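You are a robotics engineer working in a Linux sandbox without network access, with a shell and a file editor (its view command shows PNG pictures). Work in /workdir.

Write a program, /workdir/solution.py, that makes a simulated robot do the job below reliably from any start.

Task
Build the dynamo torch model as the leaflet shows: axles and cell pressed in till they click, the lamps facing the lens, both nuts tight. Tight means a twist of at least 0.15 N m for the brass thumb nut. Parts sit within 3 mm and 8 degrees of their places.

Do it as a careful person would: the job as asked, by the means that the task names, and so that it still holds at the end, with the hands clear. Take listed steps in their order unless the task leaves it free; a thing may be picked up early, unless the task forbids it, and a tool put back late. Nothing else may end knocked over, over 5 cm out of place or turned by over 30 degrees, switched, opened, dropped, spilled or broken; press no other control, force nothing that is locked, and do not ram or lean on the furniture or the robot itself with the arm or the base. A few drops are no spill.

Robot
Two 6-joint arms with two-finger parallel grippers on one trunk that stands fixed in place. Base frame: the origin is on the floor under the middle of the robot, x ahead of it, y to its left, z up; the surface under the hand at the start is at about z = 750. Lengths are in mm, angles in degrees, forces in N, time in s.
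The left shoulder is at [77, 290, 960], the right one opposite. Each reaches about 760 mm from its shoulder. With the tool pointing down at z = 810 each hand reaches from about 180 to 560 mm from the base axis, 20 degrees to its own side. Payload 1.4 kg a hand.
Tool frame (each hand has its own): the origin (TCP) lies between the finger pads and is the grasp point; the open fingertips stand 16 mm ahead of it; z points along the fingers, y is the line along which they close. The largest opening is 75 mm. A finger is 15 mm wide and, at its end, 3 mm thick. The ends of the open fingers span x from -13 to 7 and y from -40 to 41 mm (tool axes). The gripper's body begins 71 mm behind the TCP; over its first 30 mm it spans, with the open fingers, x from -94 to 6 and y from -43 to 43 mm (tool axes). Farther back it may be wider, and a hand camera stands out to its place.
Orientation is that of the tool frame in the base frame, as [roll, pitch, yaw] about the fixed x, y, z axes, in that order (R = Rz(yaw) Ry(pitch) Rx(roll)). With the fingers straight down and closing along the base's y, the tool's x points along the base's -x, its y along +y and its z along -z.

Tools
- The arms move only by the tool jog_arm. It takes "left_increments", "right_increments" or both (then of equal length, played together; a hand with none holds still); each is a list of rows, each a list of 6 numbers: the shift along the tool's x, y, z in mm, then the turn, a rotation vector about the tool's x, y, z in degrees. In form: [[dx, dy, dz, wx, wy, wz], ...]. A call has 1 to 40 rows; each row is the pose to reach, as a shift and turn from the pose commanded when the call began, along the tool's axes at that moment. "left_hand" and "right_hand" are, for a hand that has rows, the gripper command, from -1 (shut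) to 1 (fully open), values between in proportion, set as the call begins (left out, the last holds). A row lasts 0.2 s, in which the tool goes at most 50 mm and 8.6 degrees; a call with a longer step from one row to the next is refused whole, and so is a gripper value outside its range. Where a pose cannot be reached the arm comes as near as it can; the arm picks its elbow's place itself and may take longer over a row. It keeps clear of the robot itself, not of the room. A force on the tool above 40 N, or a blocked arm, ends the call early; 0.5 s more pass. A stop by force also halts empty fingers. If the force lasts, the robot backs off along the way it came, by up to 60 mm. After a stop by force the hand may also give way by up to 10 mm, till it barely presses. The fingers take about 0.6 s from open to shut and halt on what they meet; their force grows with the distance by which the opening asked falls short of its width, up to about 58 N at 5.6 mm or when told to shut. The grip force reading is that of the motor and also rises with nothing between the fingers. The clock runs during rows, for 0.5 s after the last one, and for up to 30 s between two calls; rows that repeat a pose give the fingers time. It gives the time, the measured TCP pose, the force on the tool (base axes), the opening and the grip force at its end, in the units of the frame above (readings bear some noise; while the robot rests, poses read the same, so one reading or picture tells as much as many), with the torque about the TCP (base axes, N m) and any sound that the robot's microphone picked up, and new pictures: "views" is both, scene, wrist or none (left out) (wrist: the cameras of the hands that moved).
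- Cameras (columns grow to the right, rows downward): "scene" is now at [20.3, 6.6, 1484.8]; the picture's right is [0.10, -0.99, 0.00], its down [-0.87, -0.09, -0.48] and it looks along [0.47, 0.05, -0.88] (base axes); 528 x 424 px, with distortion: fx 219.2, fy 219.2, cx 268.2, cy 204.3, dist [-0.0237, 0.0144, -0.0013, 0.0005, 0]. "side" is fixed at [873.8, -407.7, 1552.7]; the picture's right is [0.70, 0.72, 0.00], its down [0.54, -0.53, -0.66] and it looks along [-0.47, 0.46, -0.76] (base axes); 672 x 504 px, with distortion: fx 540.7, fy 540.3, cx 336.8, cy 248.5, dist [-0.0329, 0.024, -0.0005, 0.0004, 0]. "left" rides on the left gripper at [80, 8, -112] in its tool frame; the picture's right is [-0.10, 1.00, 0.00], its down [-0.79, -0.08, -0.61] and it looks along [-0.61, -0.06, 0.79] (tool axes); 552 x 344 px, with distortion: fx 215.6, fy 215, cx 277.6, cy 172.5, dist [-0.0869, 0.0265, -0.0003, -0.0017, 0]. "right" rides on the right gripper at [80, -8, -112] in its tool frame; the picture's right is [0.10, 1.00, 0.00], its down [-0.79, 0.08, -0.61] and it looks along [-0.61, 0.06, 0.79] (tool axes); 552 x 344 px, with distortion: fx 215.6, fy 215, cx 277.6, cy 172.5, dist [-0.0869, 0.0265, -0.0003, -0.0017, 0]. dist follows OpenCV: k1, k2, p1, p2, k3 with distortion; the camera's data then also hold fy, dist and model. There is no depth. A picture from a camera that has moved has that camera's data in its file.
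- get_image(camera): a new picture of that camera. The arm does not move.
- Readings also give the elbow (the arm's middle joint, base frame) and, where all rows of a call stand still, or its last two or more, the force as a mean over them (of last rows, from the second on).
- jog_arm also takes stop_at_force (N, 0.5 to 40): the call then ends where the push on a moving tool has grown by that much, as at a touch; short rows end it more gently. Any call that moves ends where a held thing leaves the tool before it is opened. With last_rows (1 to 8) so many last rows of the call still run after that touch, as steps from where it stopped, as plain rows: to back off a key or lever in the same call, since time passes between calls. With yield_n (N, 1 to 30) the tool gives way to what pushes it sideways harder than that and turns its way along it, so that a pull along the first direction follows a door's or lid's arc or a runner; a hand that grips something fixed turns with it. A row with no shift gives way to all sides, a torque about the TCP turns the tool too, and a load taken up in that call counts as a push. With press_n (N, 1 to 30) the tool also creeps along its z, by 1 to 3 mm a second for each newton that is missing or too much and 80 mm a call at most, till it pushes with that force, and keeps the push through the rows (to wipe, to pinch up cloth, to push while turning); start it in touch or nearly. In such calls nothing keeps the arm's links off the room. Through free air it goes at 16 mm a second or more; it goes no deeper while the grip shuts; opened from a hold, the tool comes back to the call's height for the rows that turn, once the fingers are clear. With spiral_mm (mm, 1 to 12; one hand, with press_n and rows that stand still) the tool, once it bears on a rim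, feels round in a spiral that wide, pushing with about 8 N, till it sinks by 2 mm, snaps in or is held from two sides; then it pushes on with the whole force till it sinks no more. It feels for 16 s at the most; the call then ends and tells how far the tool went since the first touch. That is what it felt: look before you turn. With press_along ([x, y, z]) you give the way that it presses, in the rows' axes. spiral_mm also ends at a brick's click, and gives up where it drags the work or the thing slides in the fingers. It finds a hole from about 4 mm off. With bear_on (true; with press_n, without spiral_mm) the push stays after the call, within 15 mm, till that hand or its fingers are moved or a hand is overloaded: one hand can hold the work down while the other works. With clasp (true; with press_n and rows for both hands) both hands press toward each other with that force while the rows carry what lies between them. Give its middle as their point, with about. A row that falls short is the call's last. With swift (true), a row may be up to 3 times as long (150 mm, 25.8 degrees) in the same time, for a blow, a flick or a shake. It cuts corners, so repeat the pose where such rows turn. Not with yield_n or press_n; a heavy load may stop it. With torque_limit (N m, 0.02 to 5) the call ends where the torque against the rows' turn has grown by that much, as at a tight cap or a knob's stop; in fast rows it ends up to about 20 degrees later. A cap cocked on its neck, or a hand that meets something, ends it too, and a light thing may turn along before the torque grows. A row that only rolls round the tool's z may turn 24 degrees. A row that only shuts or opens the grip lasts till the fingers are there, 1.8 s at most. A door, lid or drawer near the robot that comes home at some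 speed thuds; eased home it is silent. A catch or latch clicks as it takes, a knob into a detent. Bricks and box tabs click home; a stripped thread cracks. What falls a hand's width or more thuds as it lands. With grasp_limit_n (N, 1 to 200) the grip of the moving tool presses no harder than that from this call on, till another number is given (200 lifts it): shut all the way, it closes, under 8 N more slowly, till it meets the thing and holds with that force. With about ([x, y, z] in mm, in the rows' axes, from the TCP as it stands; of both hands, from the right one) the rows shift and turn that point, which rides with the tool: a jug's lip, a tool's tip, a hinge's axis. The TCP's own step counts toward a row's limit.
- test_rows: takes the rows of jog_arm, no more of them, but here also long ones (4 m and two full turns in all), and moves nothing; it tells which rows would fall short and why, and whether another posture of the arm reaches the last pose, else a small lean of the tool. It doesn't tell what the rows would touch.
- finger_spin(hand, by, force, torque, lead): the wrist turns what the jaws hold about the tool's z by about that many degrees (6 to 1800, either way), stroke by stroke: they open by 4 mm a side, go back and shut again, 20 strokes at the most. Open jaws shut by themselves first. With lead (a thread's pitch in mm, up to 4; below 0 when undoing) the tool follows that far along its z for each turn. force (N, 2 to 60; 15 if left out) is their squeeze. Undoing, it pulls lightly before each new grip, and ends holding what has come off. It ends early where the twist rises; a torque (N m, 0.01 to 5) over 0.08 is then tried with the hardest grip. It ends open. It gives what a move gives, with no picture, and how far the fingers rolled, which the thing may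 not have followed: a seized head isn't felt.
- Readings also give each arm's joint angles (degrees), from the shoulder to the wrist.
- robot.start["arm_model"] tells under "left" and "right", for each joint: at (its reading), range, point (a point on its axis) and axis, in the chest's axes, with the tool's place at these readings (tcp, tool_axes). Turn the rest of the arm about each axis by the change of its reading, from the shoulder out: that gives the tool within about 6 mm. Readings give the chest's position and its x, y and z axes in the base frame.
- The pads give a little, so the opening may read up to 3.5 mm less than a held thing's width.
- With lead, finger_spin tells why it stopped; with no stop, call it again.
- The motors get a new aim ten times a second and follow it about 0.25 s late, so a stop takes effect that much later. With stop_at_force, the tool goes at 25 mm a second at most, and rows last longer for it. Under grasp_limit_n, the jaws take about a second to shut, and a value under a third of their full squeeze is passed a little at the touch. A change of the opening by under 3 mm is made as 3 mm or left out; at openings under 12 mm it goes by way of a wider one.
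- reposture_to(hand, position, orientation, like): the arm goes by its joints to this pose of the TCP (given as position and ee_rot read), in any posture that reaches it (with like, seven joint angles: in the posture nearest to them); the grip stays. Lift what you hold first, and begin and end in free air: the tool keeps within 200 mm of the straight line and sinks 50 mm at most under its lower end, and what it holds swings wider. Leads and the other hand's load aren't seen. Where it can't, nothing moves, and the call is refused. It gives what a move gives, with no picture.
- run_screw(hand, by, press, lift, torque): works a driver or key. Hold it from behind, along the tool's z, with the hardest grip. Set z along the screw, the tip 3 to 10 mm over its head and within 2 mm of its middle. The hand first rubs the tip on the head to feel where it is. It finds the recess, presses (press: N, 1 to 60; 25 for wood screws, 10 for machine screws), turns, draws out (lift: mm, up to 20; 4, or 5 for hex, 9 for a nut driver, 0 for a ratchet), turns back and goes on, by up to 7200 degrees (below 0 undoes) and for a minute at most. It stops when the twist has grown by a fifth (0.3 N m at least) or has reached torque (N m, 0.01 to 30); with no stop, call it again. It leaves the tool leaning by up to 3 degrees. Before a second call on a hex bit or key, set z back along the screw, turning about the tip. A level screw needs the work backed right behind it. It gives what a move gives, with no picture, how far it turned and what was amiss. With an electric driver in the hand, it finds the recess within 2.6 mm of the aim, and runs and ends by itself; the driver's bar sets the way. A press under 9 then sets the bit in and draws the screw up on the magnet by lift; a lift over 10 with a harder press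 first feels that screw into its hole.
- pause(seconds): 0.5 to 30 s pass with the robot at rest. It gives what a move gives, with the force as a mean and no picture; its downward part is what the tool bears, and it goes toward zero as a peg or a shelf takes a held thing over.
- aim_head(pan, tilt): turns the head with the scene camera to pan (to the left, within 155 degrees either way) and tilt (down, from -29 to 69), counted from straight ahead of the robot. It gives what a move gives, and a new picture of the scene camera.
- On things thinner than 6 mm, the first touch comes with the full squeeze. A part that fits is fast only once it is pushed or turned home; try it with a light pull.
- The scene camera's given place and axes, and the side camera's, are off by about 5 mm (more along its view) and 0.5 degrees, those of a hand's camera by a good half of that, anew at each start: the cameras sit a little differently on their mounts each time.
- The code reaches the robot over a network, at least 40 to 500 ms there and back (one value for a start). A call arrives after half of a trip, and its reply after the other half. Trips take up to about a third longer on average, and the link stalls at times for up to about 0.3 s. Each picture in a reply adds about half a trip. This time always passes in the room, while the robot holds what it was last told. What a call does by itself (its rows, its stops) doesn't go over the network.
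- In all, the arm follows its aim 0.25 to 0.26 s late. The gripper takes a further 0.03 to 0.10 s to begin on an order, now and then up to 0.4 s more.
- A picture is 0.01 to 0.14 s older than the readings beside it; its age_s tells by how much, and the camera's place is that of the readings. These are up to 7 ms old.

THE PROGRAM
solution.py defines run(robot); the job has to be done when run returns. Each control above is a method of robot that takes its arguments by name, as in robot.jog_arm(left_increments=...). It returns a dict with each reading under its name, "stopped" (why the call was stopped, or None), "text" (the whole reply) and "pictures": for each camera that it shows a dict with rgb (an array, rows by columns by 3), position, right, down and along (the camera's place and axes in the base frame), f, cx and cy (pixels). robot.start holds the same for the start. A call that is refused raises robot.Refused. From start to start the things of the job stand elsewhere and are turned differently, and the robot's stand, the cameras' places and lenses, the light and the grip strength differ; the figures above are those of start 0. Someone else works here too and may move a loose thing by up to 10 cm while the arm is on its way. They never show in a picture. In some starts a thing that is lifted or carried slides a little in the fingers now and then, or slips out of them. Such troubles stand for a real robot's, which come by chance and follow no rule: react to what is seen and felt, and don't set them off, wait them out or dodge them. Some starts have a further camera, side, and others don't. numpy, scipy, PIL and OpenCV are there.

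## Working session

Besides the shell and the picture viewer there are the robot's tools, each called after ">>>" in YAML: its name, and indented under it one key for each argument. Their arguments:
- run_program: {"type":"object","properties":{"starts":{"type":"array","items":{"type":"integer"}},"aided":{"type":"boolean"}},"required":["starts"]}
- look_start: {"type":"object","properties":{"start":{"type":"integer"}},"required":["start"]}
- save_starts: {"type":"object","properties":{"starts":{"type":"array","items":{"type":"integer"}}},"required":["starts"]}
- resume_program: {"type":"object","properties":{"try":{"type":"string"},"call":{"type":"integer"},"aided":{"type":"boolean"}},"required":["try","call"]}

Start 0 reads:
t: 0.0
left_position: [307.0, 129.2, 985.0]
left_ee_rot: [-179.7, 0.0, -180.0]
left_wrist_force: [0.5, 0.0, 0.1]
left_ft_torque: [-0.02, 0.01, 0.02]
left_gripper_width: 75.0
left_grasp_force: 0.0
left_joint angles: [30.2, 14.2, 0.0, 87.4, 78.2, 89.7, 30.2]
left_elbow: [132.9, 257.0, 1216.0]
right_position: [299.7, -145.5, 984.5]
right_ee_rot: [179.7, 0.0, -179.9]
right_wrist_force: [0.3, 0.7, 0.0]
right_ft_torque: [-0.01, 0.0, 0.03]
right_gripper_width: 75.0
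right_grasp_force: 0.1
right_joint angles: [28.4, 11.0, 0.0, 91.5, 77.4, 89.7, 28.4]
right_elbow: [122.0, -266.1, 1219.0]
chest position: [-0.0, -0.0, 960.0]
chest axes: [[1.0, 0.0004, 0.0], [-0.0004, 1.0, 0.0], [0.0, 0.0, 1.0]]
head pan, tilt: [5.7, 61.5]
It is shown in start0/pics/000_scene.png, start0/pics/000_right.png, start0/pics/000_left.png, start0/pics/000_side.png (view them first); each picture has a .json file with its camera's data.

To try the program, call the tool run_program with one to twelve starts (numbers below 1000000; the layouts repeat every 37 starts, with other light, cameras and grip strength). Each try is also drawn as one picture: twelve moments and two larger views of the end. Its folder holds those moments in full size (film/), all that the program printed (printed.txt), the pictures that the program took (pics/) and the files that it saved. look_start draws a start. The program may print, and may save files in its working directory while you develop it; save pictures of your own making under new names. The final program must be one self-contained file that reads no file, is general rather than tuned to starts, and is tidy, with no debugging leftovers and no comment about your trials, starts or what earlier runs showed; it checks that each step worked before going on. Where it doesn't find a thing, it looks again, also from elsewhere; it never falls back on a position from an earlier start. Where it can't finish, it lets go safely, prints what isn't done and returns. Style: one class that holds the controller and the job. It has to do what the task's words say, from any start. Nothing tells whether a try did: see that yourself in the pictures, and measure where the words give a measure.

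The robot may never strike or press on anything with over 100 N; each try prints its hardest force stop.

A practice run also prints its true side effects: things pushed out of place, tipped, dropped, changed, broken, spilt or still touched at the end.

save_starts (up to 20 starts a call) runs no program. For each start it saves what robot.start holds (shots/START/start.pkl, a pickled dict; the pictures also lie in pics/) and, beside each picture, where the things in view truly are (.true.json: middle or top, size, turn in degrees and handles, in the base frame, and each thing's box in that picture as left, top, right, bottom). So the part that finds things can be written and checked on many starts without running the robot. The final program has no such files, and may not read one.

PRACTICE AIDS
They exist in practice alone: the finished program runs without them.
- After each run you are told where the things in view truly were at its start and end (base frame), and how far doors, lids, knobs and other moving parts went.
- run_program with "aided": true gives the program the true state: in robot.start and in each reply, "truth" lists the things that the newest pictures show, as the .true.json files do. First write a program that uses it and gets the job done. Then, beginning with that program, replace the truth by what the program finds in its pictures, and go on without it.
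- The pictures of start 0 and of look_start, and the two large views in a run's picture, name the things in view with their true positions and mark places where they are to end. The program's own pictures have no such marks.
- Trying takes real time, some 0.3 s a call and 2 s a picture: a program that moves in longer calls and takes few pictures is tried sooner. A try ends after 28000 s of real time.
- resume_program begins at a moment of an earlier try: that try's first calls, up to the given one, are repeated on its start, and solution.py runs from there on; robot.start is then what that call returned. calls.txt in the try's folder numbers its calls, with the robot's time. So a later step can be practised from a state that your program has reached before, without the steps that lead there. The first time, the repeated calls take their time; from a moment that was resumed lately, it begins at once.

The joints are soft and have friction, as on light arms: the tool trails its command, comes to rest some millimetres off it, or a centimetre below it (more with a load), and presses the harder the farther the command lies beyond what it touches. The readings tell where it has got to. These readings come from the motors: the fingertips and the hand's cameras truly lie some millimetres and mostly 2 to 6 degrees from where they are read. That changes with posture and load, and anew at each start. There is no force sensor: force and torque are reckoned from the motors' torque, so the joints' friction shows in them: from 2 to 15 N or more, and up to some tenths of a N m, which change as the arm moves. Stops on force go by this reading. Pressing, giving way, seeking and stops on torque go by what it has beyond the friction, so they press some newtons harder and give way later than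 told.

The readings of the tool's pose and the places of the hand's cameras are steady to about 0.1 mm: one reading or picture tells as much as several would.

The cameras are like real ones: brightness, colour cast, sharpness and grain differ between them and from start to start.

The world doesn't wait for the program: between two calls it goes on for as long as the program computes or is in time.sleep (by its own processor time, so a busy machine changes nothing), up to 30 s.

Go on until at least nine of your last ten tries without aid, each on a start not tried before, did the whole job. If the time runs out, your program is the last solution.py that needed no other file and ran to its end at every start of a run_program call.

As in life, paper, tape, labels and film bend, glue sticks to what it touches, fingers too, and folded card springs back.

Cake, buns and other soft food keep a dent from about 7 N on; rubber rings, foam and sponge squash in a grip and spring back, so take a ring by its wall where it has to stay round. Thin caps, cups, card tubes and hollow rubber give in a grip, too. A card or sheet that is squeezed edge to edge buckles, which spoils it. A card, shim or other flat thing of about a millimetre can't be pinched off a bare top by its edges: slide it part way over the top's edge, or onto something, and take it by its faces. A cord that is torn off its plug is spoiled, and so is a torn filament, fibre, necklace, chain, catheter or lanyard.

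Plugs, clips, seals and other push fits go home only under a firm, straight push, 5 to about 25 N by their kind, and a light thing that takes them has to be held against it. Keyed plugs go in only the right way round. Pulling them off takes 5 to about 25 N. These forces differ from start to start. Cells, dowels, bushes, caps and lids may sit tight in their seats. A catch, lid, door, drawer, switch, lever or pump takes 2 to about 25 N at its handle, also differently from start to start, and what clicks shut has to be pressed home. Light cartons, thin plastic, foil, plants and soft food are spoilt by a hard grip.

```bash
cd /workdir; ls -laR . | head -50; cat start0/pics/*.json | head -200; nproc; free -g
```

```text
.:
total 16
drwxr-xr-x  4 agent agent 4096 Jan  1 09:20 .
drwxr-xr-x 22 root  root  4096 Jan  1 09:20 ..
drwxr-xr-x  2 agent agent 4096 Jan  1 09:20 pics
drwxr-xr-x  3 agent agent 4096 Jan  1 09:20 start0

./pics:
total 8
drwxr-xr-x 2 agent agent 4096 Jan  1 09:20 .
drwxr-xr-x 4 agent agent 4096 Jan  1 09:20 ..

./start0:
total 12
drwxr-xr-x 3 agent agent 4096 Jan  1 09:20 .
drwxr-xr-x 4 agent agent 4096 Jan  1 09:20 ..
drwxr-xr-x 2 agent agent 4096 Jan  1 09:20 pics

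./start0/pics:
total 1420
drwxr-xr-x 2 agent agent   4096 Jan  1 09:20 .
drwxr-xr-x 3 agent agent   4096 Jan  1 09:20 ..
-rw-r--r-- 1 agent agent    278 Jan  1  1970 000_left.json
-rw-r--r-- 1 agent agent 279079 Jan  1  1970 000_left.png
-rw-r--r-- 1 agent agent    275 Jan  1  1970 000_right.json
-rw-r--r-- 1 agent agent 291006 Jan  1  1970 000_right.png
-rw-r--r-- 1 agent agent    270 Jan  1  1970 000_scene.json
-rw-r--r-- 1 agent agent 340442 Jan  1  1970 000_scene.png
-rw-r--r-- 1 agent agent    274 Jan  1  1970 000_side.json
-rw-r--r-- 1 agent agent 507224 Jan  1  1970 000_side.png
{"position": [226.3, 138.4, 1096.1], "right": [0.0968, 0.9953, -0.0052], "down": [0.7871, -0.0734, 0.6124], "along": [0.6092, -0.0635, -0.7906], "f": 215.6, "cx": 277.6, "cy": 172.5, "fy": 215.0, "dist": [-0.0869, 0.0265, -0.0003, -0.0017, 0], "model": "radial", "age_s": 0.044}{"position": [219.9, -152.2, 1096.0], "right": [-0.0994, 0.995, 0.0047], "down": [0.7871, 0.0757, 0.6121], "along": [0.6087, 0.0645, -0.7908], "f": 215.6, "cx": 277.6, "cy": 172.5, "fy": 215.0, "dist": [-0.0869, 0.0265, -0.0003, -0.0017, 0], "model": "radial", "age_s": 0.04}{"position": [20.3, 6.6, 1484.8], "right": [0.1003, -0.995, 0.0], "down": [-0.8744, -0.0882, -0.477], "along": [0.4746, 0.0479, -0.8789], "f": 219.2, "cx": 268.2, "cy": 204.3, "fy": 219.2, "dist": [-0.0237, 0.0144, -0.0013, 0.0005, 0], "model": "radial", "age_s": 0.036}{"position": [873.8, -407.7, 1552.7], "right": [0.6989, 0.7152, 0.0], "down": [0.5402, -0.5278, -0.6554], "along": [-0.4688, 0.4581, -0.7552], "f": 540.7, "cx": 336.8, "cy": 248.5, "fy": 540.3, "dist": [-0.0329, 0.024, -0.0005, 0.0004, 0], "model": "radial", "age_s": 0.018}2
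               total        used        free      shared  buff/cache   available
Mem:               3           0           3           0           0           3
Swap:              0           0           0
```

View /workdir/start0/pics/000_scene.png

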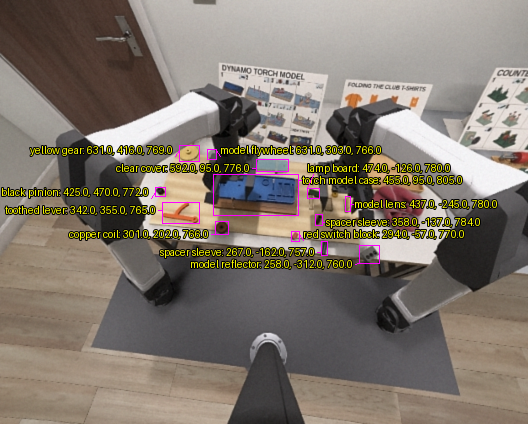

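View /workdir/start0/pics/000_right.png

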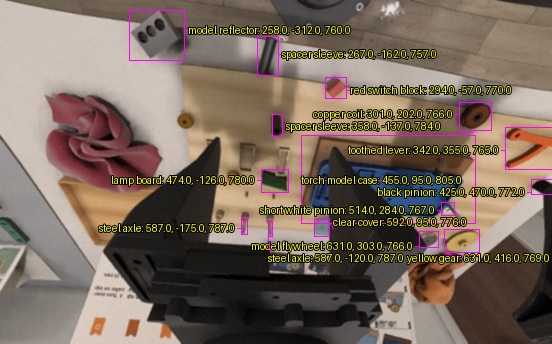

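View /workdir/start0/pics/000_left.png

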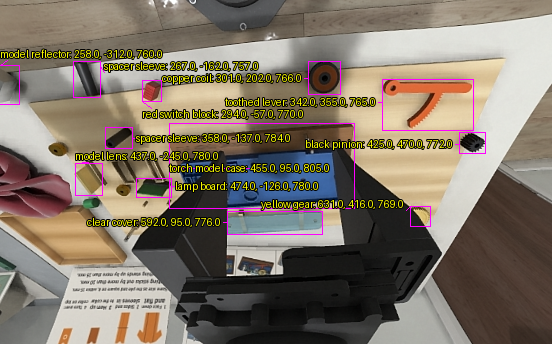

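View /workdir/start0/pics/000_side.png

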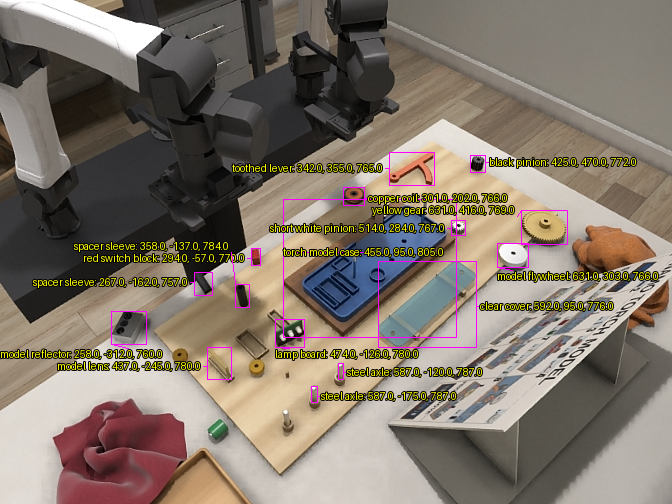

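>>> save_starts:
  starts: [0,1,2,3,4,5,6,7,8,9,10,11,12,13,14,15,16,17,18,19]

```text
shots/0: start.pkl, pics/000_scene.true.json, pics/000_right.true.json, pics/000_left.true.json, pics/000_side.true.json
shots/1: start.pkl, pics/000_scene.true.json, pics/000_right.true.json, pics/000_left.true.json, pics/000_side.true.json
shots/2: start.pkl, pics/000_scene.true.json, pics/000_right.true.json, pics/000_left.true.json, pics/000_side.true.json
shots/3: start.pkl, pics/000_scene.true.json, pics/000_right.true.json, pics/000_left.true.json, pics/000_side.true.json
shots/4: start.pkl, pics/000_scene.true.json, pics/000_right.true.json, pics/000_left.true.json, pics/000_side.true.json
shots/5: start.pkl, pics/000_scene.true.json, pics/000_right.true.json, pics/000_left.true.json, pics/000_side.true.json
shots/6: start.pkl, pics/000_scene.true.json, pics/000_right.true.json, pics/000_left.true.json, pics/000_side.true.json
shots/7: start.pkl, pics/000_scene.true.json, pics/000_right.true.json, pics/000_left.true.json, pics/000_side.true.json
shots/8: start.pkl, pics/000_scene.true.json, pics/000_right.true.json, pics/000_left.true.json, pics/000_side.true.json
shots/9: start.pkl, pics/000_scene.true.json, pics/000_right.true.json, pics/000_left.true.json, pics/000_side.true.json
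shots/10: start.pkl, pics/000_scene.true.json, pics/000_right.true.json, pics/000_left.true.json, pics/000_side.true.json
shots/11: start.pkl, pics/000_scene.true.json, pics/000_right.true.json, pics/000_left.true.json, pics/000_side.true.json
shots/12: start.pkl, pics/000_scene.true.json, pics/000_right.true.json, pics/000_left.true.json, pics/000_side.true.json
shots/13: start.pkl, pics/000_scene.true.json, pics/000_right.true.json, pics/000_left.true.json, pics/000_side.true.json
shots/14: start.pkl, pics/000_scene.true.json, pics/000_right.true.json, pics/000_left.true.json, pics/000_side.true.json
shots/15: start.pkl, pics/000_scene.true.json, pics/000_right.true.json, pics/000_left.true.json, pics/000_side.true.json
shots/16: start.pkl, pics/000_scene.true.json, pics/000_right.true.json, pics/000_left.true.json, pics/000_side.true.json
shots/17: start.pkl, pics/000_scene.true.json, pics/000_right.true.json, pics/000_left.true.json, pics/000_side.true.json
shots/18: start.pkl, pics/000_scene.true.json, pics/000_right.true.json, pics/000_left.true.json, pics/000_side.true.json
shots/19: start.pkl, pics/000_scene.true.json, pics/000_right.true.json, pics/000_left.true.json, pics/000_side.true.json
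```

>>> look_start:
  start: 1

```text
t: 0.0
left_position: [304.4, 135.9, 985.0]
left_ee_rot: [-179.8, 0.0, -180.0]
left_wrist_force: [0.3, 0.9, 0.1]
left_ft_torque: [0.01, -0.01, -0.01]
left_gripper_width: 75.0
left_grasp_force: 0.0
left_joint angles: [29.5, 12.9, 0.0, 89.0, 77.9, 89.8, 29.5]
left_elbow: [128.9, 260.9, 1216.9]
right_position: [265.5, -64.3, 984.6]
right_ee_rot: [-179.9, 0.2, -180.0]
right_wrist_force: [-0.7, -0.6, -0.5]
right_ft_torque: [0.0, -0.03, 0.0]
right_gripper_width: 75.0
right_grasp_force: 0.0
right_joint angles: [43.5, 15.6, 0.0, 85.7, 78.6, 90.1, 43.4]
right_elbow: [126.2, -237.0, 1214.1]
chest position: [0.1, -0.1, 960.0]
chest axes: [[1.0, 0.0, 0.0], [0.0, 1.0, 0.0], [0.0, 0.0, 1.0]]
head pan, tilt: [19.7, 66.1]
pictures: runs/002_start1/pics/000_scene.png, runs/002_start1/pics/000_right.png, runs/002_start1/pics/000_left.png, runs/002_start1/pics/000_side.png
```

```bash
cd /workdir; ls shots/0 shots/0/pics; cat shots/0/pics/000_side.true.json | python3 -m json.tool | head -400; python3 -c "
import pickle
d=pickle.load(open('shots/0/start.pkl','rb'))
for k,v in d.items():
    if k=='pictures':
        for c,p in v.items(): print(c,{a:(b if a!='rgb' else b.shape) for a,b in p.items()})
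    else: print(k,':',v)
"
```

```text
shots/0:
pics
start.pkl

shots/0/pics:
000_left.json
000_left.png
000_left.true.json
000_right.json
000_right.png
000_right.true.json
000_scene.json
000_scene.png
000_scene.true.json
000_side.json
000_side.png
000_side.true.json
{
    "time_s": 0.0,
    "things": [
        {
            "name": "torch model case",
            "centre": [
                455.0,
                95.0,
                805.0
            ],
            "size": [
                310.0,
                156.0,
                91.0
            ],
            "yaw": -90.0,
            "tilt": 0,
            "foot_top_z": [
                760.0,
                851.0
            ],
            "box": [
                283,
                199,
                456,
                337
            ]
        },
        {
            "name": "toothed lever",
            "centre": [
                342.0,
                355.0,
                765.0
            ],
            "size": [
                129.0,
                93.0,
                10.0
            ],
            "yaw": -113.0,
            "tilt": 0,
            "foot_top_z": [
                760.0,
                770.0
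            ],
            "box": [
                389,
                152,
                434,
                185
            ]
        },
        {
            "name": "black pinion",
            "centre": [
                425.0,
                470.0,
                772.0
            ],
            "size": [
                23.0,
                23.0,
                24.0
            ],
            "yaw": -155.0,
            "tilt": 0,
            "foot_top_z": [
                760.0,
                784.0
            ],
            "box": [
                470,
                155,
                485,
                172
            ]
        },
        {
            "name": "copper coil",
            "centre": [
                301.0,
                202.0,
                766.0
            ],
            "size": [
                44.0,
                44.0,
                11.0
            ],
            "yaw": 34.0,
            "tilt": 0,
            "foot_top_z": [
                760.0,
                771.0
            ],
            "box": [
                343,
                187,
                364,
                205
            ]
        },
        {
            "name": "model flywheel",
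            "centre": [
                631.0,
                303.0,
                766.0
            ],
            "size": [
                54.0,
                54.0,
                12.0
            ],
            "yaw": -14.0,
            "tilt": 0,
            "foot_top_z": [
                760.0,
                772.0
            ],
            "box": [
                497,
                243,
                528,
                267
            ]
        },
        {
            "name": "short white pinion",
            "centre": [
                514.0,
                284.0,
                767.0
            ],
            "size": [
                23.0,
                23.0,
                14.0
            ],
            "yaw": 179.0,
            "tilt": 0,
            "foot_top_z": [
                760.0,
                774.0
            ],
            "box": [
                451,
                220,
                465,
                235
            ]
        },
        {
            "name": "yellow gear",
            "centre": [
                631.0,
                416.0,
                769.0
            ],
            "size": [
                83.0,
                83.0,
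                19.0
            ],
            "yaw": 28.0,
            "tilt": 0,
            "foot_top_z": [
                760.0,
                779.0
            ],
            "box": [
                521,
                210,
                567,
                244
            ]
        },
        {
            "name": "red switch block",
            "centre": [
                294.0,
                -57.0,
                770.0
            ],
            "size": [
                24.0,
                14.0,
                21.0
            ],
            "yaw": 143.0,
            "tilt": 0,
            "foot_top_z": [
                760.0,
                781.0
            ],
            "box": [
                251,
                248,
                260,
                265
            ]
        },
        {
            "name": "lamp board",
            "centre": [
                474.0,
                -126.0,
                780.0
            ],
            "size": [
                17.0,
                50.0,
                40.0
            ],
            "yaw": -13.0,
            "tilt": 0,
            "foot_top_z": [
                760.0,
                800.0
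            ],
            "box": [
                275,
                319,
                304,
                347
            ]
        },
        {
            "name": "model reflector",
            "centre": [
                258.0,
                -312.0,
                760.0
            ],
            "size": [
                20.0,
                50.0,
                36.0
            ],
            "yaw": 134.0,
            "tilt": 90,
            "foot_top_z": [
                750.0,
                770.0
            ],
            "box": [
                111,
                311,
                146,
                344
            ]
        },
        {
            "name": "model lens",
            "centre": [
                437.0,
                -245.0,
                780.0
            ],
            "size": [
                5.0,
                50.0,
                40.0
            ],
            "yaw": -90.0,
            "tilt": 0,
            "foot_top_z": [
                760.0,
                800.0
            ],
            "box": [
                207,
                347,
                231,
                379
            ]
        },
        {
            "name": "spacer sleeve",
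            "centre": [
                358.0,
                -137.0,
                784.0
            ],
            "size": [
                16.0,
                16.0,
                48.0
            ],
            "yaw": 178.0,
            "tilt": 0,
            "foot_top_z": [
                760.0,
                808.0
            ],
            "box": [
                235,
                284,
                249,
                307
            ]
        },
        {
            "name": "spacer sleeve",
            "centre": [
                267.0,
                -162.0,
                757.0
            ],
            "size": [
                16.0,
                16.0,
                48.0
            ],
            "yaw": -100.0,
            "tilt": 90,
            "foot_top_z": [
                747.0,
                768.0
            ],
            "box": [
                194,
                272,
                212,
                295
            ]
        },
        {
            "name": "clear cover",
            "centre": [
                592.0,
                95.0,
                776.0
            ],
            "size": [
                220.0,
                54.0,
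                5.0
            ],
            "yaw": -90.0,
            "tilt": 0,
            "foot_top_z": [
                774.0,
                779.0
            ],
            "box": [
                378,
                261,
                476,
                347
            ]
        },
        {
            "name": "steel axle",
            "centre": [
                587.0,
                -120.0,
                787.0
            ],
            "size": [
                8.0,
                8.0,
                54.0
            ],
            "yaw": -90.0,
            "tilt": 0,
            "foot_top_z": [
                760.0,
                814.0
            ],
            "box": [
                338,
                363,
                343,
                379
            ]
        },
        {
            "name": "steel axle",
            "centre": [
                587.0,
                -175.0,
                787.0
            ],
            "size": [
                8.0,
                8.0,
                54.0
            ],
            "yaw": -90.0,
            "tilt": 0,
            "foot_top_z": [
                760.0,
                814.0
            ],
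            "box": [
                311,
                386,
                317,
stopped : None
text : t: 0.0
left_position: [307.0, 129.2, 985.0]
left_ee_rot: [-179.7, 0.0, -180.0]
left_wrist_force: [0.5, 0.0, 0.1]
left_ft_torque: [-0.02, 0.01, 0.02]
left_gripper_width: 75.0
left_grasp_force: 0.0
left_joint angles: [30.2, 14.2, 0.0, 87.4, 78.2, 89.7, 30.2]
left_elbow: [132.9, 257.0, 1216.0]
right_position: [299.7, -145.5, 984.5]
right_ee_rot: [179.7, 0.0, -179.9]
right_wrist_force: [0.3, 0.7, 0.0]
right_ft_torque: [-0.01, 0.0, 0.03]
right_gripper_width: 75.0
right_grasp_force: 0.1
right_joint angles: [28.4, 11.0, 0.0, 91.5, 77.4, 89.7, 28.4]
right_elbow: [122.0, -266.1, 1219.0]
chest position: [-0.0, -0.0, 960.0]
chest axes: [[1.0, 0.0004, 0.0], [-0.0004, 1.0, 0.0], [0.0, 0.0, 1.0]]
head pan, tilt: [5.7, 61.5]
t : 0.0
left_position : [307.0, 129.2, 985.0]
left_ee_rot : [-179.7, 0.0, -180.0]
left_wrist_force : [0.5, 0.0, 0.1]
left_ft_torque : [-0.02, 0.01, 0.02]
left_gripper_width : 75.0
left_grasp_force : 0.0
left_joint angles : [30.2, 14.2, 0.0, 87.4, 78.2, 89.7, 30.2]
left_elbow : [132.9, 257.0, 1216.0]
right_position : [299.7, -145.5, 984.5]
right_ee_rot : [179.7, 0.0, -179.9]
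right_wrist_force : [0.3, 0.7, 0.0]
right_ft_torque : [-0.01, 0.0, 0.03]
right_gripper_width : 75.0
right_grasp_force : 0.1
right_joint angles : [28.4, 11.0, 0.0, 91.5, 77.4, 89.7, 28.4]
right_elbow : [122.0, -266.1, 1219.0]
chest position : [-0.0, -0.0, 960.0]
chest axes : [[1.0, 0.0004, 0.0], [-0.0004, 1.0, 0.0], [0.0, 0.0, 1.0]]
head pan, tilt : [5.7, 61.5]
scene {'position': array([  20.3,    6.6, 1484.8]), 'right': array([ 0.1003, -0.995 ,  0.    ]), 'down': array([-0.8744, -0.0882, -0.477 ]), 'along': array([ 0.4746,  0.0479, -0.8789]), 'f': 219.2, 'cx': 268.2, 'cy': 204.3, 'fy': 219.2, 'dist': array([-0.0237,  0.0144, -0.0013,  0.0005,  0.    ]), 'model': 'radial', 'age_s': 0.036, 'rgb': (424, 528, 3)}
right {'position': array([ 219.9, -152.2, 1096. ]), 'right': array([-0.0994,  0.995 ,  0.0047]), 'down': array([0.7871, 0.0757, 0.6121]), 'along': array([ 0.6087,  0.0645, -0.7908]), 'f': 215.6, 'cx': 277.6, 'cy': 172.5, 'fy': 215.0, 'dist': array([-0.0869,  0.0265, -0.0003, -0.0017,  0.    ]), 'model': 'radial', 'age_s': 0.04, 'rgb': (344, 552, 3)}
left {'position': array([ 226.3,  138.4, 1096.1]), 'right': array([ 0.0968,  0.9953, -0.0052]), 'down': array([ 0.7871, -0.0734,  0.6124]), 'along': array([ 0.6092, -0.0635, -0.7906]), 'f': 215.6, 'cx': 277.6, 'cy': 172.5, 'fy': 215.0, 'dist': array([-0.0869,  0.0265, -0.0003, -0.0017,  0.    ]), 'model': 'radial', 'age_s': 0.044, 'rgb': (344, 552, 3)}
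side {'position': array([ 873.8, -407.7, 1552.7]), 'right': array([0.6989, 0.7152, 0.    ]), 'down': array([ 0.5402, -0.5278, -0.6554]), 'along': array([-0.4688,  0.4581, -0.7552]), 'f': 540.7, 'cx': 336.8, 'cy': 248.5, 'fy': 540.3, 'dist': array([-0.0329,  0.024 , -0.0005,  0.0004,  0.    ]), 'model': 'radial', 'age_s': 0.018, 'rgb': (504, 672, 3)}
arm_model : {'left': {'at': [30.21, 14.21, 0.0, 87.44, 78.23, 89.72, 30.18], 'range': [[-148.0, 173.0], [-88.0, 118.0], [0.0, 0.0], [2.0, 175.0], [-88.0, 88.0], [2.0, 178.0], [-118.0, 118.0]], 'point': [[60.0, 300.0, -40.9], [77.3, 289.9, 0.0], [77.3, 289.9, 0.0], [133.3, 257.3, 255.9], [351.1, 130.5, 265.2], [385.4, 110.5, 191.3], [351.2, 130.2, 155.9]], 'axis': [[0.0, 0.0, -1.0], [0.5032, 0.8642, 0.0], [0.0, 0.0, 0.0], [0.5032, 0.8642, 0.0], [0.5032, 0.8642, 0.0], [0.8642, -0.5032, 0.002], [0.0007, 0.0052, 1.0]], 'slides': [False, False, False, False, False, False, False], 'tcp': [307.1, 129.6, 24.9], 'tool_axes': [[-1.0, 0.0005, 0.0007], [0.0005, 1.0, -0.0052], [-0.0007, -0.0052, -1.0]]}, 'right': {'at': [28.43, 10.98, 0.0, 91.51, 77.42, 89.74, 28.4], 'range': [[-148.0, 173.0], [-88.0, 118.0], [0.0, 0.0], [2.0, 175.0], [-88.0, 88.0], [2.0, 178.0], [-118.0, 118.0]], 'point': [[60.0, -300.0, -40.9], [77.6, -290.5, 0.0], [77.6, -290.5, 0.0], [121.8, -266.5, 259.2], [343.6, -146.5, 264.8], [378.4, -127.6, 190.8], [343.7, -146.3, 155.5]], 'axis': [[0.0, 0.0, 1.0], [-0.476, 0.8794, 0.0], [0.0, 0.0, 0.0], [-0.476, 0.8794, 0.0], [-0.476, 0.8794, 0.0], [-0.8794, -0.476, -0.0016], [-0.0008, 0.0048, -1.0]], 'slides': [False, False, False, False, False, False, False], 'tcp': [299.6, -145.7, 24.5], 'tool_axes': [[-1.0, -0.0005, 0.0008], [-0.0005, 1.0, 0.0048], [-0.0008, 0.0048, -1.0]]}}
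```

View /workdir/runs/002_start1/pics/000_side.png

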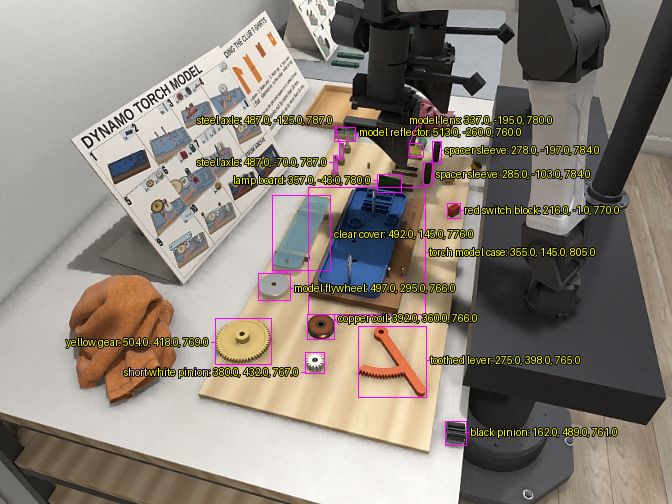

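View /workdir/runs/002_start1/pics/000_scene.png

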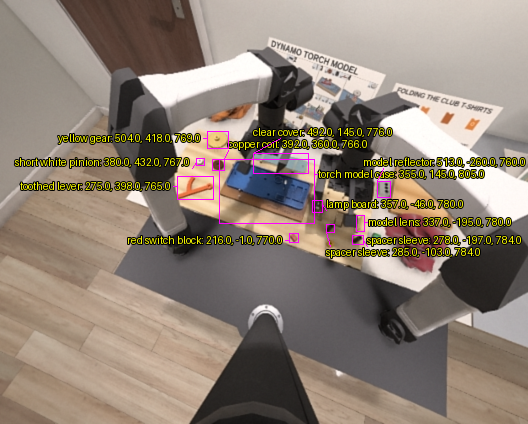

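```bash
cd /workdir; cat > tab.py <<'E'
import json,glob,sys
def things(s):
    out={}
    for c in ['scene','side','left','right']:
        try: d=json.load(open(f'shots/{s}/pics/000_{c}.true.json'))
        except Exception as e: continue
        for k in d:
            if k not in('time_s','things'): print('extra',k,d[k])
        for t in d['things']:
            key=(t['name'],tuple(t.get('centre',t.get('top',[]))))
            out[key]=t
    return out
if __name__=='__main__':
  for s in sys.argv[1:]:
    print('== start',s,[f.split('_')[-1] for f in glob.glob(f'shots/{s}/pics/*.png')])
    for k,t in sorted(things(s).items()):
        print('  ',{a:b for a,b in t.items() if a!='box'})
E
python3 tab.py 0 1 2 3
```

```text
== start 0 ['scene.png', 'left.png', 'right.png', 'side.png']
   {'name': 'black pinion', 'centre': [425.0, 470.0, 772.0], 'size': [23.0, 23.0, 24.0], 'yaw': -155.0, 'tilt': 0, 'foot_top_z': [760.0, 784.0]}
   {'name': 'clear cover', 'centre': [592.0, 95.0, 776.0], 'size': [220.0, 54.0, 5.0], 'yaw': -90.0, 'tilt': 0, 'foot_top_z': [774.0, 779.0]}
   {'name': 'copper coil', 'centre': [301.0, 202.0, 766.0], 'size': [44.0, 44.0, 11.0], 'yaw': 34.0, 'tilt': 0, 'foot_top_z': [760.0, 771.0]}
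   {'name': 'lamp board', 'centre': [474.0, -126.0, 780.0], 'size': [17.0, 50.0, 40.0], 'yaw': -13.0, 'tilt': 0, 'foot_top_z': [760.0, 800.0]}
   {'name': 'model flywheel', 'centre': [631.0, 303.0, 766.0], 'size': [54.0, 54.0, 12.0], 'yaw': -14.0, 'tilt': 0, 'foot_top_z': [760.0, 772.0]}
   {'name': 'model lens', 'centre': [437.0, -245.0, 780.0], 'size': [5.0, 50.0, 40.0], 'yaw': -90.0, 'tilt': 0, 'foot_top_z': [760.0, 800.0]}
   {'name': 'model reflector', 'centre': [258.0, -312.0, 760.0], 'size': [20.0, 50.0, 36.0], 'yaw': 134.0, 'tilt': 90, 'foot_top_z': [750.0, 770.0]}
   {'name': 'red switch block', 'centre': [294.0, -57.0, 770.0], 'size': [24.0, 14.0, 21.0], 'yaw': 143.0, 'tilt': 0, 'foot_top_z': [760.0, 781.0]}
   {'name': 'short white pinion', 'centre': [514.0, 284.0, 767.0], 'size': [23.0, 23.0, 14.0], 'yaw': 179.0, 'tilt': 0, 'foot_top_z': [760.0, 774.0]}
   {'name': 'spacer sleeve', 'centre': [267.0, -162.0, 757.0], 'size': [16.0, 16.0, 48.0], 'yaw': -100.0, 'tilt': 90, 'foot_top_z': [747.0, 768.0]}
   {'name': 'spacer sleeve', 'centre': [358.0, -137.0, 784.0], 'size': [16.0, 16.0, 48.0], 'yaw': 178.0, 'tilt': 0, 'foot_top_z': [760.0, 808.0]}
   {'name': 'steel axle', 'centre': [587.0, -175.0, 787.0], 'size': [8.0, 8.0, 54.0], 'yaw': -90.0, 'tilt': 0, 'foot_top_z': [760.0, 814.0]}
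   {'name': 'steel axle', 'centre': [587.0, -120.0, 787.0], 'size': [8.0, 8.0, 54.0], 'yaw': -90.0, 'tilt': 0, 'foot_top_z': [760.0, 814.0]}
   {'name': 'toothed lever', 'centre': [342.0, 355.0, 765.0], 'size': [129.0, 93.0, 10.0], 'yaw': -113.0, 'tilt': 0, 'foot_top_z': [760.0, 770.0]}
   {'name': 'torch model case', 'centre': [455.0, 95.0, 805.0], 'size': [310.0, 156.0, 91.0], 'yaw': -90.0, 'tilt': 0, 'foot_top_z': [760.0, 851.0]}
   {'name': 'yellow gear', 'centre': [631.0, 416.0, 769.0], 'size': [83.0, 83.0, 19.0], 'yaw': 28.0, 'tilt': 0, 'foot_top_z': [760.0, 779.0]}
== start 1 ['scene.png', 'left.png', 'right.png', 'side.png']
   {'name': 'black pinion', 'centre': [162.0, 489.0, 761.0], 'size': [23.0, 23.0, 24.0], 'yaw': -84.0, 'tilt': 90, 'foot_top_z': [746.0, 776.0]}
   {'name': 'clear cover', 'centre': [492.0, 145.0, 776.0], 'size': [220.0, 54.0, 5.0], 'yaw': -90.0, 'tilt': 0, 'foot_top_z': [774.0, 779.0]}
   {'name': 'copper coil', 'centre': [392.0, 360.0, 766.0], 'size': [44.0, 44.0, 11.0], 'yaw': -90.0, 'tilt': 0, 'foot_top_z': [760.0, 771.0]}
   {'name': 'lamp board', 'centre': [357.0, -46.0, 780.0], 'size': [17.0, 50.0, 40.0], 'yaw': -99.0, 'tilt': 0, 'foot_top_z': [760.0, 800.0]}
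   {'name': 'model flywheel', 'centre': [497.0, 295.0, 766.0], 'size': [54.0, 54.0, 12.0], 'yaw': 89.0, 'tilt': 0, 'foot_top_z': [760.0, 771.0]}
   {'name': 'model lens', 'centre': [337.0, -195.0, 780.0], 'size': [5.0, 50.0, 40.0], 'yaw': -90.0, 'tilt': 0, 'foot_top_z': [760.0, 800.0]}
   {'name': 'model reflector', 'centre': [513.0, -260.0, 760.0], 'size': [20.0, 50.0, 36.0], 'yaw': -79.0, 'tilt': 90, 'foot_top_z': [750.0, 770.0]}
   {'name': 'red switch block', 'centre': [216.0, -1.0, 770.0], 'size': [24.0, 14.0, 21.0], 'yaw': -126.0, 'tilt': 0, 'foot_top_z': [760.0, 781.0]}
   {'name': 'short white pinion', 'centre': [380.0, 432.0, 767.0], 'size': [23.0, 23.0, 14.0], 'yaw': -63.0, 'tilt': 0, 'foot_top_z': [760.0, 774.0]}
   {'name': 'spacer sleeve', 'centre': [278.0, -197.0, 784.0], 'size': [16.0, 16.0, 48.0], 'yaw': 131.0, 'tilt': 0, 'foot_top_z': [760.0, 808.0]}
   {'name': 'spacer sleeve', 'centre': [285.0, -103.0, 784.0], 'size': [16.0, 16.0, 48.0], 'yaw': 24.0, 'tilt': 0, 'foot_top_z': [760.0, 808.0]}
   {'name': 'steel axle', 'centre': [487.0, -125.0, 787.0], 'size': [8.0, 8.0, 54.0], 'yaw': -90.0, 'tilt': 0, 'foot_top_z': [760.0, 814.0]}
   {'name': 'steel axle', 'centre': [487.0, -70.0, 787.0], 'size': [8.0, 8.0, 54.0], 'yaw': -90.0, 'tilt': 0, 'foot_top_z': [760.0, 814.0]}
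   {'name': 'toothed lever', 'centre': [275.0, 398.0, 765.0], 'size': [129.0, 93.0, 10.0], 'yaw': -69.0, 'tilt': 0, 'foot_top_z': [760.0, 770.0]}
   {'name': 'torch model case', 'centre': [355.0, 145.0, 805.0], 'size': [310.0, 156.0, 91.0], 'yaw': -90.0, 'tilt': 0, 'foot_top_z': [760.0, 851.0]}
   {'name': 'yellow gear', 'centre': [504.0, 418.0, 769.0], 'size': [83.0, 83.0, 19.0], 'yaw': 55.0, 'tilt': 0, 'foot_top_z': [760.0, 779.0]}
== start 2 ['scene.png', 'left.png', 'right.png', 'side.png']
   {'name': 'black pinion', 'centre': [367.0, 535.0, 772.0], 'size': [23.0, 23.0, 24.0], 'yaw': -90.0, 'tilt': 0, 'foot_top_z': [760.0, 784.0]}
   {'name': 'clear cover', 'centre': [492.0, 195.0, 776.0], 'size': [220.0, 54.0, 5.0], 'yaw': -90.0, 'tilt': 0, 'foot_top_z': [774.0, 779.0]}
   {'name': 'copper coil', 'centre': [392.0, 410.0, 766.0], 'size': [44.0, 44.0, 11.0], 'yaw': -90.0, 'tilt': 0, 'foot_top_z': [760.0, 771.0]}
   {'name': 'lamp board', 'centre': [251.0, -16.0, 780.0], 'size': [17.0, 50.0, 40.0], 'yaw': -123.0, 'tilt': 0, 'foot_top_z': [760.0, 800.0]}
   {'name': 'model flywheel', 'centre': [522.0, 382.0, 766.0], 'size': [54.0, 54.0, 12.0], 'yaw': 148.0, 'tilt': 0, 'foot_top_z': [760.0, 771.0]}
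   {'name': 'model lens', 'centre': [337.0, -145.0, 780.0], 'size': [5.0, 50.0, 40.0], 'yaw': -90.0, 'tilt': 0, 'foot_top_z': [760.0, 800.0]}
   {'name': 'model reflector', 'centre': [391.0, -77.0, 778.0], 'size': [20.0, 50.0, 36.0], 'yaw': 160.0, 'tilt': 0, 'foot_top_z': [760.0, 796.0]}
   {'name': 'red switch block', 'centre': [237.0, 84.0, 770.0], 'size': [24.0, 14.0, 21.0], 'yaw': 71.0, 'tilt': 0, 'foot_top_z': [760.0, 781.0]}
   {'name': 'short white pinion', 'centre': [226.0, 234.0, 767.0], 'size': [23.0, 23.0, 14.0], 'yaw': 179.0, 'tilt': 0, 'foot_top_z': [760.0, 774.0]}
   {'name': 'spacer sleeve', 'centre': [339.0, -59.0, 784.0], 'size': [16.0, 16.0, 48.0], 'yaw': 63.0, 'tilt': 0, 'foot_top_z': [760.0, 808.0]}
   {'name': 'spacer sleeve', 'centre': [452.0, -75.0, 784.0], 'size': [16.0, 16.0, 48.0], 'yaw': -94.0, 'tilt': 0, 'foot_top_z': [760.0, 808.0]}
   {'name': 'steel axle', 'centre': [487.0, -75.0, 787.0], 'size': [8.0, 8.0, 54.0], 'yaw': -90.0, 'tilt': 0, 'foot_top_z': [760.0, 814.0]}
   {'name': 'steel axle', 'centre': [487.0, -20.0, 787.0], 'size': [8.0, 8.0, 54.0], 'yaw': -90.0, 'tilt': 0, 'foot_top_z': [760.0, 814.0]}
   {'name': 'toothed lever', 'centre': [254.0, 465.0, 765.0], 'size': [129.0, 93.0, 10.0], 'yaw': -153.0, 'tilt': 0, 'foot_top_z': [760.0, 770.0]}
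   {'name': 'torch model case', 'centre': [355.0, 195.0, 805.0], 'size': [310.0, 156.0, 91.0], 'yaw': -90.0, 'tilt': 0, 'foot_top_z': [760.0, 851.0]}
   {'name': 'yellow gear', 'centre': [467.0, 515.0, 769.0], 'size': [83.0, 83.0, 19.0], 'yaw': -90.0, 'tilt': 0, 'foot_top_z': [760.0, 779.0]}
== start 3 ['scene.png', 'left.png', 'right.png', 'side.png']
   {'name': 'black pinion', 'centre': [560.0, 482.0, 761.0], 'size': [23.0, 23.0, 24.0], 'yaw': -80.0, 'tilt': 90, 'foot_top_z': [746.0, 776.0]}
   {'name': 'clear cover', 'centre': [492.0, 95.0, 776.0], 'size': [220.0, 54.0, 5.0], 'yaw': -90.0, 'tilt': 0, 'foot_top_z': [774.0, 779.0]}
   {'name': 'copper coil', 'centre': [217.0, 70.0, 766.0], 'size': [44.0, 44.0, 11.0], 'yaw': -143.0, 'tilt': 0, 'foot_top_z': [760.0, 771.0]}
   {'name': 'lamp board', 'centre': [273.0, -111.0, 780.0], 'size': [17.0, 50.0, 40.0], 'yaw': 175.0, 'tilt': 0, 'foot_top_z': [760.0, 800.0]}
   {'name': 'model flywheel', 'centre': [493.0, 320.0, 766.0], 'size': [54.0, 54.0, 12.0], 'yaw': -5.0, 'tilt': 0, 'foot_top_z': [760.0, 771.0]}
   {'name': 'model lens', 'centre': [337.0, -245.0, 780.0], 'size': [5.0, 50.0, 40.0], 'yaw': -90.0, 'tilt': 0, 'foot_top_z': [760.0, 800.0]}
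   {'name': 'model reflector', 'centre': [386.0, -321.0, 760.0], 'size': [20.0, 50.0, 36.0], 'yaw': -154.0, 'tilt': 90, 'foot_top_z': [750.0, 771.0]}
   {'name': 'red switch block', 'centre': [236.0, -9.0, 770.0], 'size': [24.0, 14.0, 21.0], 'yaw': -142.0, 'tilt': 0, 'foot_top_z': [760.0, 781.0]}
   {'name': 'short white pinion', 'centre': [207.0, 235.0, 767.0], 'size': [23.0, 23.0, 14.0], 'yaw': -113.0, 'tilt': 0, 'foot_top_z': [760.0, 774.0]}
   {'name': 'spacer sleeve', 'centre': [332.0, -217.0, 784.0], 'size': [16.0, 16.0, 48.0], 'yaw': 142.0, 'tilt': 0, 'foot_top_z': [760.0, 808.0]}
   {'name': 'spacer sleeve', 'centre': [375.0, -117.0, 784.0], 'size': [16.0, 16.0, 48.0], 'yaw': -55.0, 'tilt': 0, 'foot_top_z': [760.0, 808.0]}
   {'name': 'steel axle', 'centre': [487.0, -175.0, 787.0], 'size': [8.0, 8.0, 54.0], 'yaw': -90.0, 'tilt': 0, 'foot_top_z': [760.0, 814.0]}
   {'name': 'steel axle', 'centre': [487.0, -120.0, 787.0], 'size': [8.0, 8.0, 54.0], 'yaw': -90.0, 'tilt': 0, 'foot_top_z': [760.0, 814.0]}
   {'name': 'toothed lever', 'centre': [313.0, 398.0, 765.0], 'size': [129.0, 93.0, 10.0], 'yaw': -16.0, 'tilt': 0, 'foot_top_z': [760.0, 770.0]}
   {'name': 'torch model case', 'centre': [355.0, 95.0, 805.0], 'size': [310.0, 156.0, 91.0], 'yaw': -90.0, 'tilt': 0, 'foot_top_z': [760.0, 851.0]}
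   {'name': 'yellow gear', 'centre': [467.0, 415.0, 769.0], 'size': [83.0, 83.0, 19.0], 'yaw': -90.0, 'tilt': 0, 'foot_top_z': [760.0, 779.0]}
```

>>> save_starts:
  starts: [20,21,22,23,24,25,26,27,28,29,30,31,32,33,34,35,36]

```text
shots/20: start.pkl, pics/000_scene.true.json, pics/000_right.true.json, pics/000_left.true.json, pics/000_side.true.json
shots/21: start.pkl, pics/000_scene.true.json, pics/000_right.true.json, pics/000_left.true.json, pics/000_side.true.json
shots/22: start.pkl, pics/000_scene.true.json, pics/000_right.true.json, pics/000_left.true.json, pics/000_side.true.json
shots/23: start.pkl, pics/000_scene.true.json, pics/000_right.true.json, pics/000_left.true.json, pics/000_side.true.json
shots/24: start.pkl, pics/000_scene.true.json, pics/000_right.true.json, pics/000_left.true.json, pics/000_side.true.json
shots/25: start.pkl, pics/000_scene.true.json, pics/000_right.true.json, pics/000_left.true.json, pics/000_side.true.json
shots/26: start.pkl, pics/000_scene.true.json, pics/000_right.true.json, pics/000_left.true.json, pics/000_side.true.json
shots/27: start.pkl, pics/000_scene.true.json, pics/000_right.true.json, pics/000_left.true.json, pics/000_side.true.json
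shots/28: start.pkl, pics/000_scene.true.json, pics/000_right.true.json, pics/000_left.true.json, pics/000_side.true.json
shots/29: start.pkl, pics/000_scene.true.json, pics/000_right.true.json, pics/000_left.true.json, pics/000_side.true.json
shots/30: start.pkl, pics/000_scene.true.json, pics/000_right.true.json, pics/000_left.true.json, pics/000_side.true.json
shots/31: start.pkl, pics/000_scene.true.json, pics/000_right.true.json, pics/000_left.true.json, pics/000_side.true.json
shots/32: start.pkl, pics/000_scene.true.json, pics/000_right.true.json, pics/000_left.true.json, pics/000_side.true.json
shots/33: start.pkl, pics/000_scene.true.json, pics/000_right.true.json, pics/000_left.true.json, pics/000_side.true.json
shots/34: start.pkl, pics/000_scene.true.json, pics/000_right.true.json, pics/000_left.true.json, pics/000_side.true.json
shots/35: start.pkl, pics/000_scene.true.json, pics/000_right.true.json, pics/000_left.true.json, pics/000_side.true.json
shots/36: start.pkl, pics/000_scene.true.json, pics/000_right.true.json, pics/000_left.true.json, pics/000_side.true.json
```

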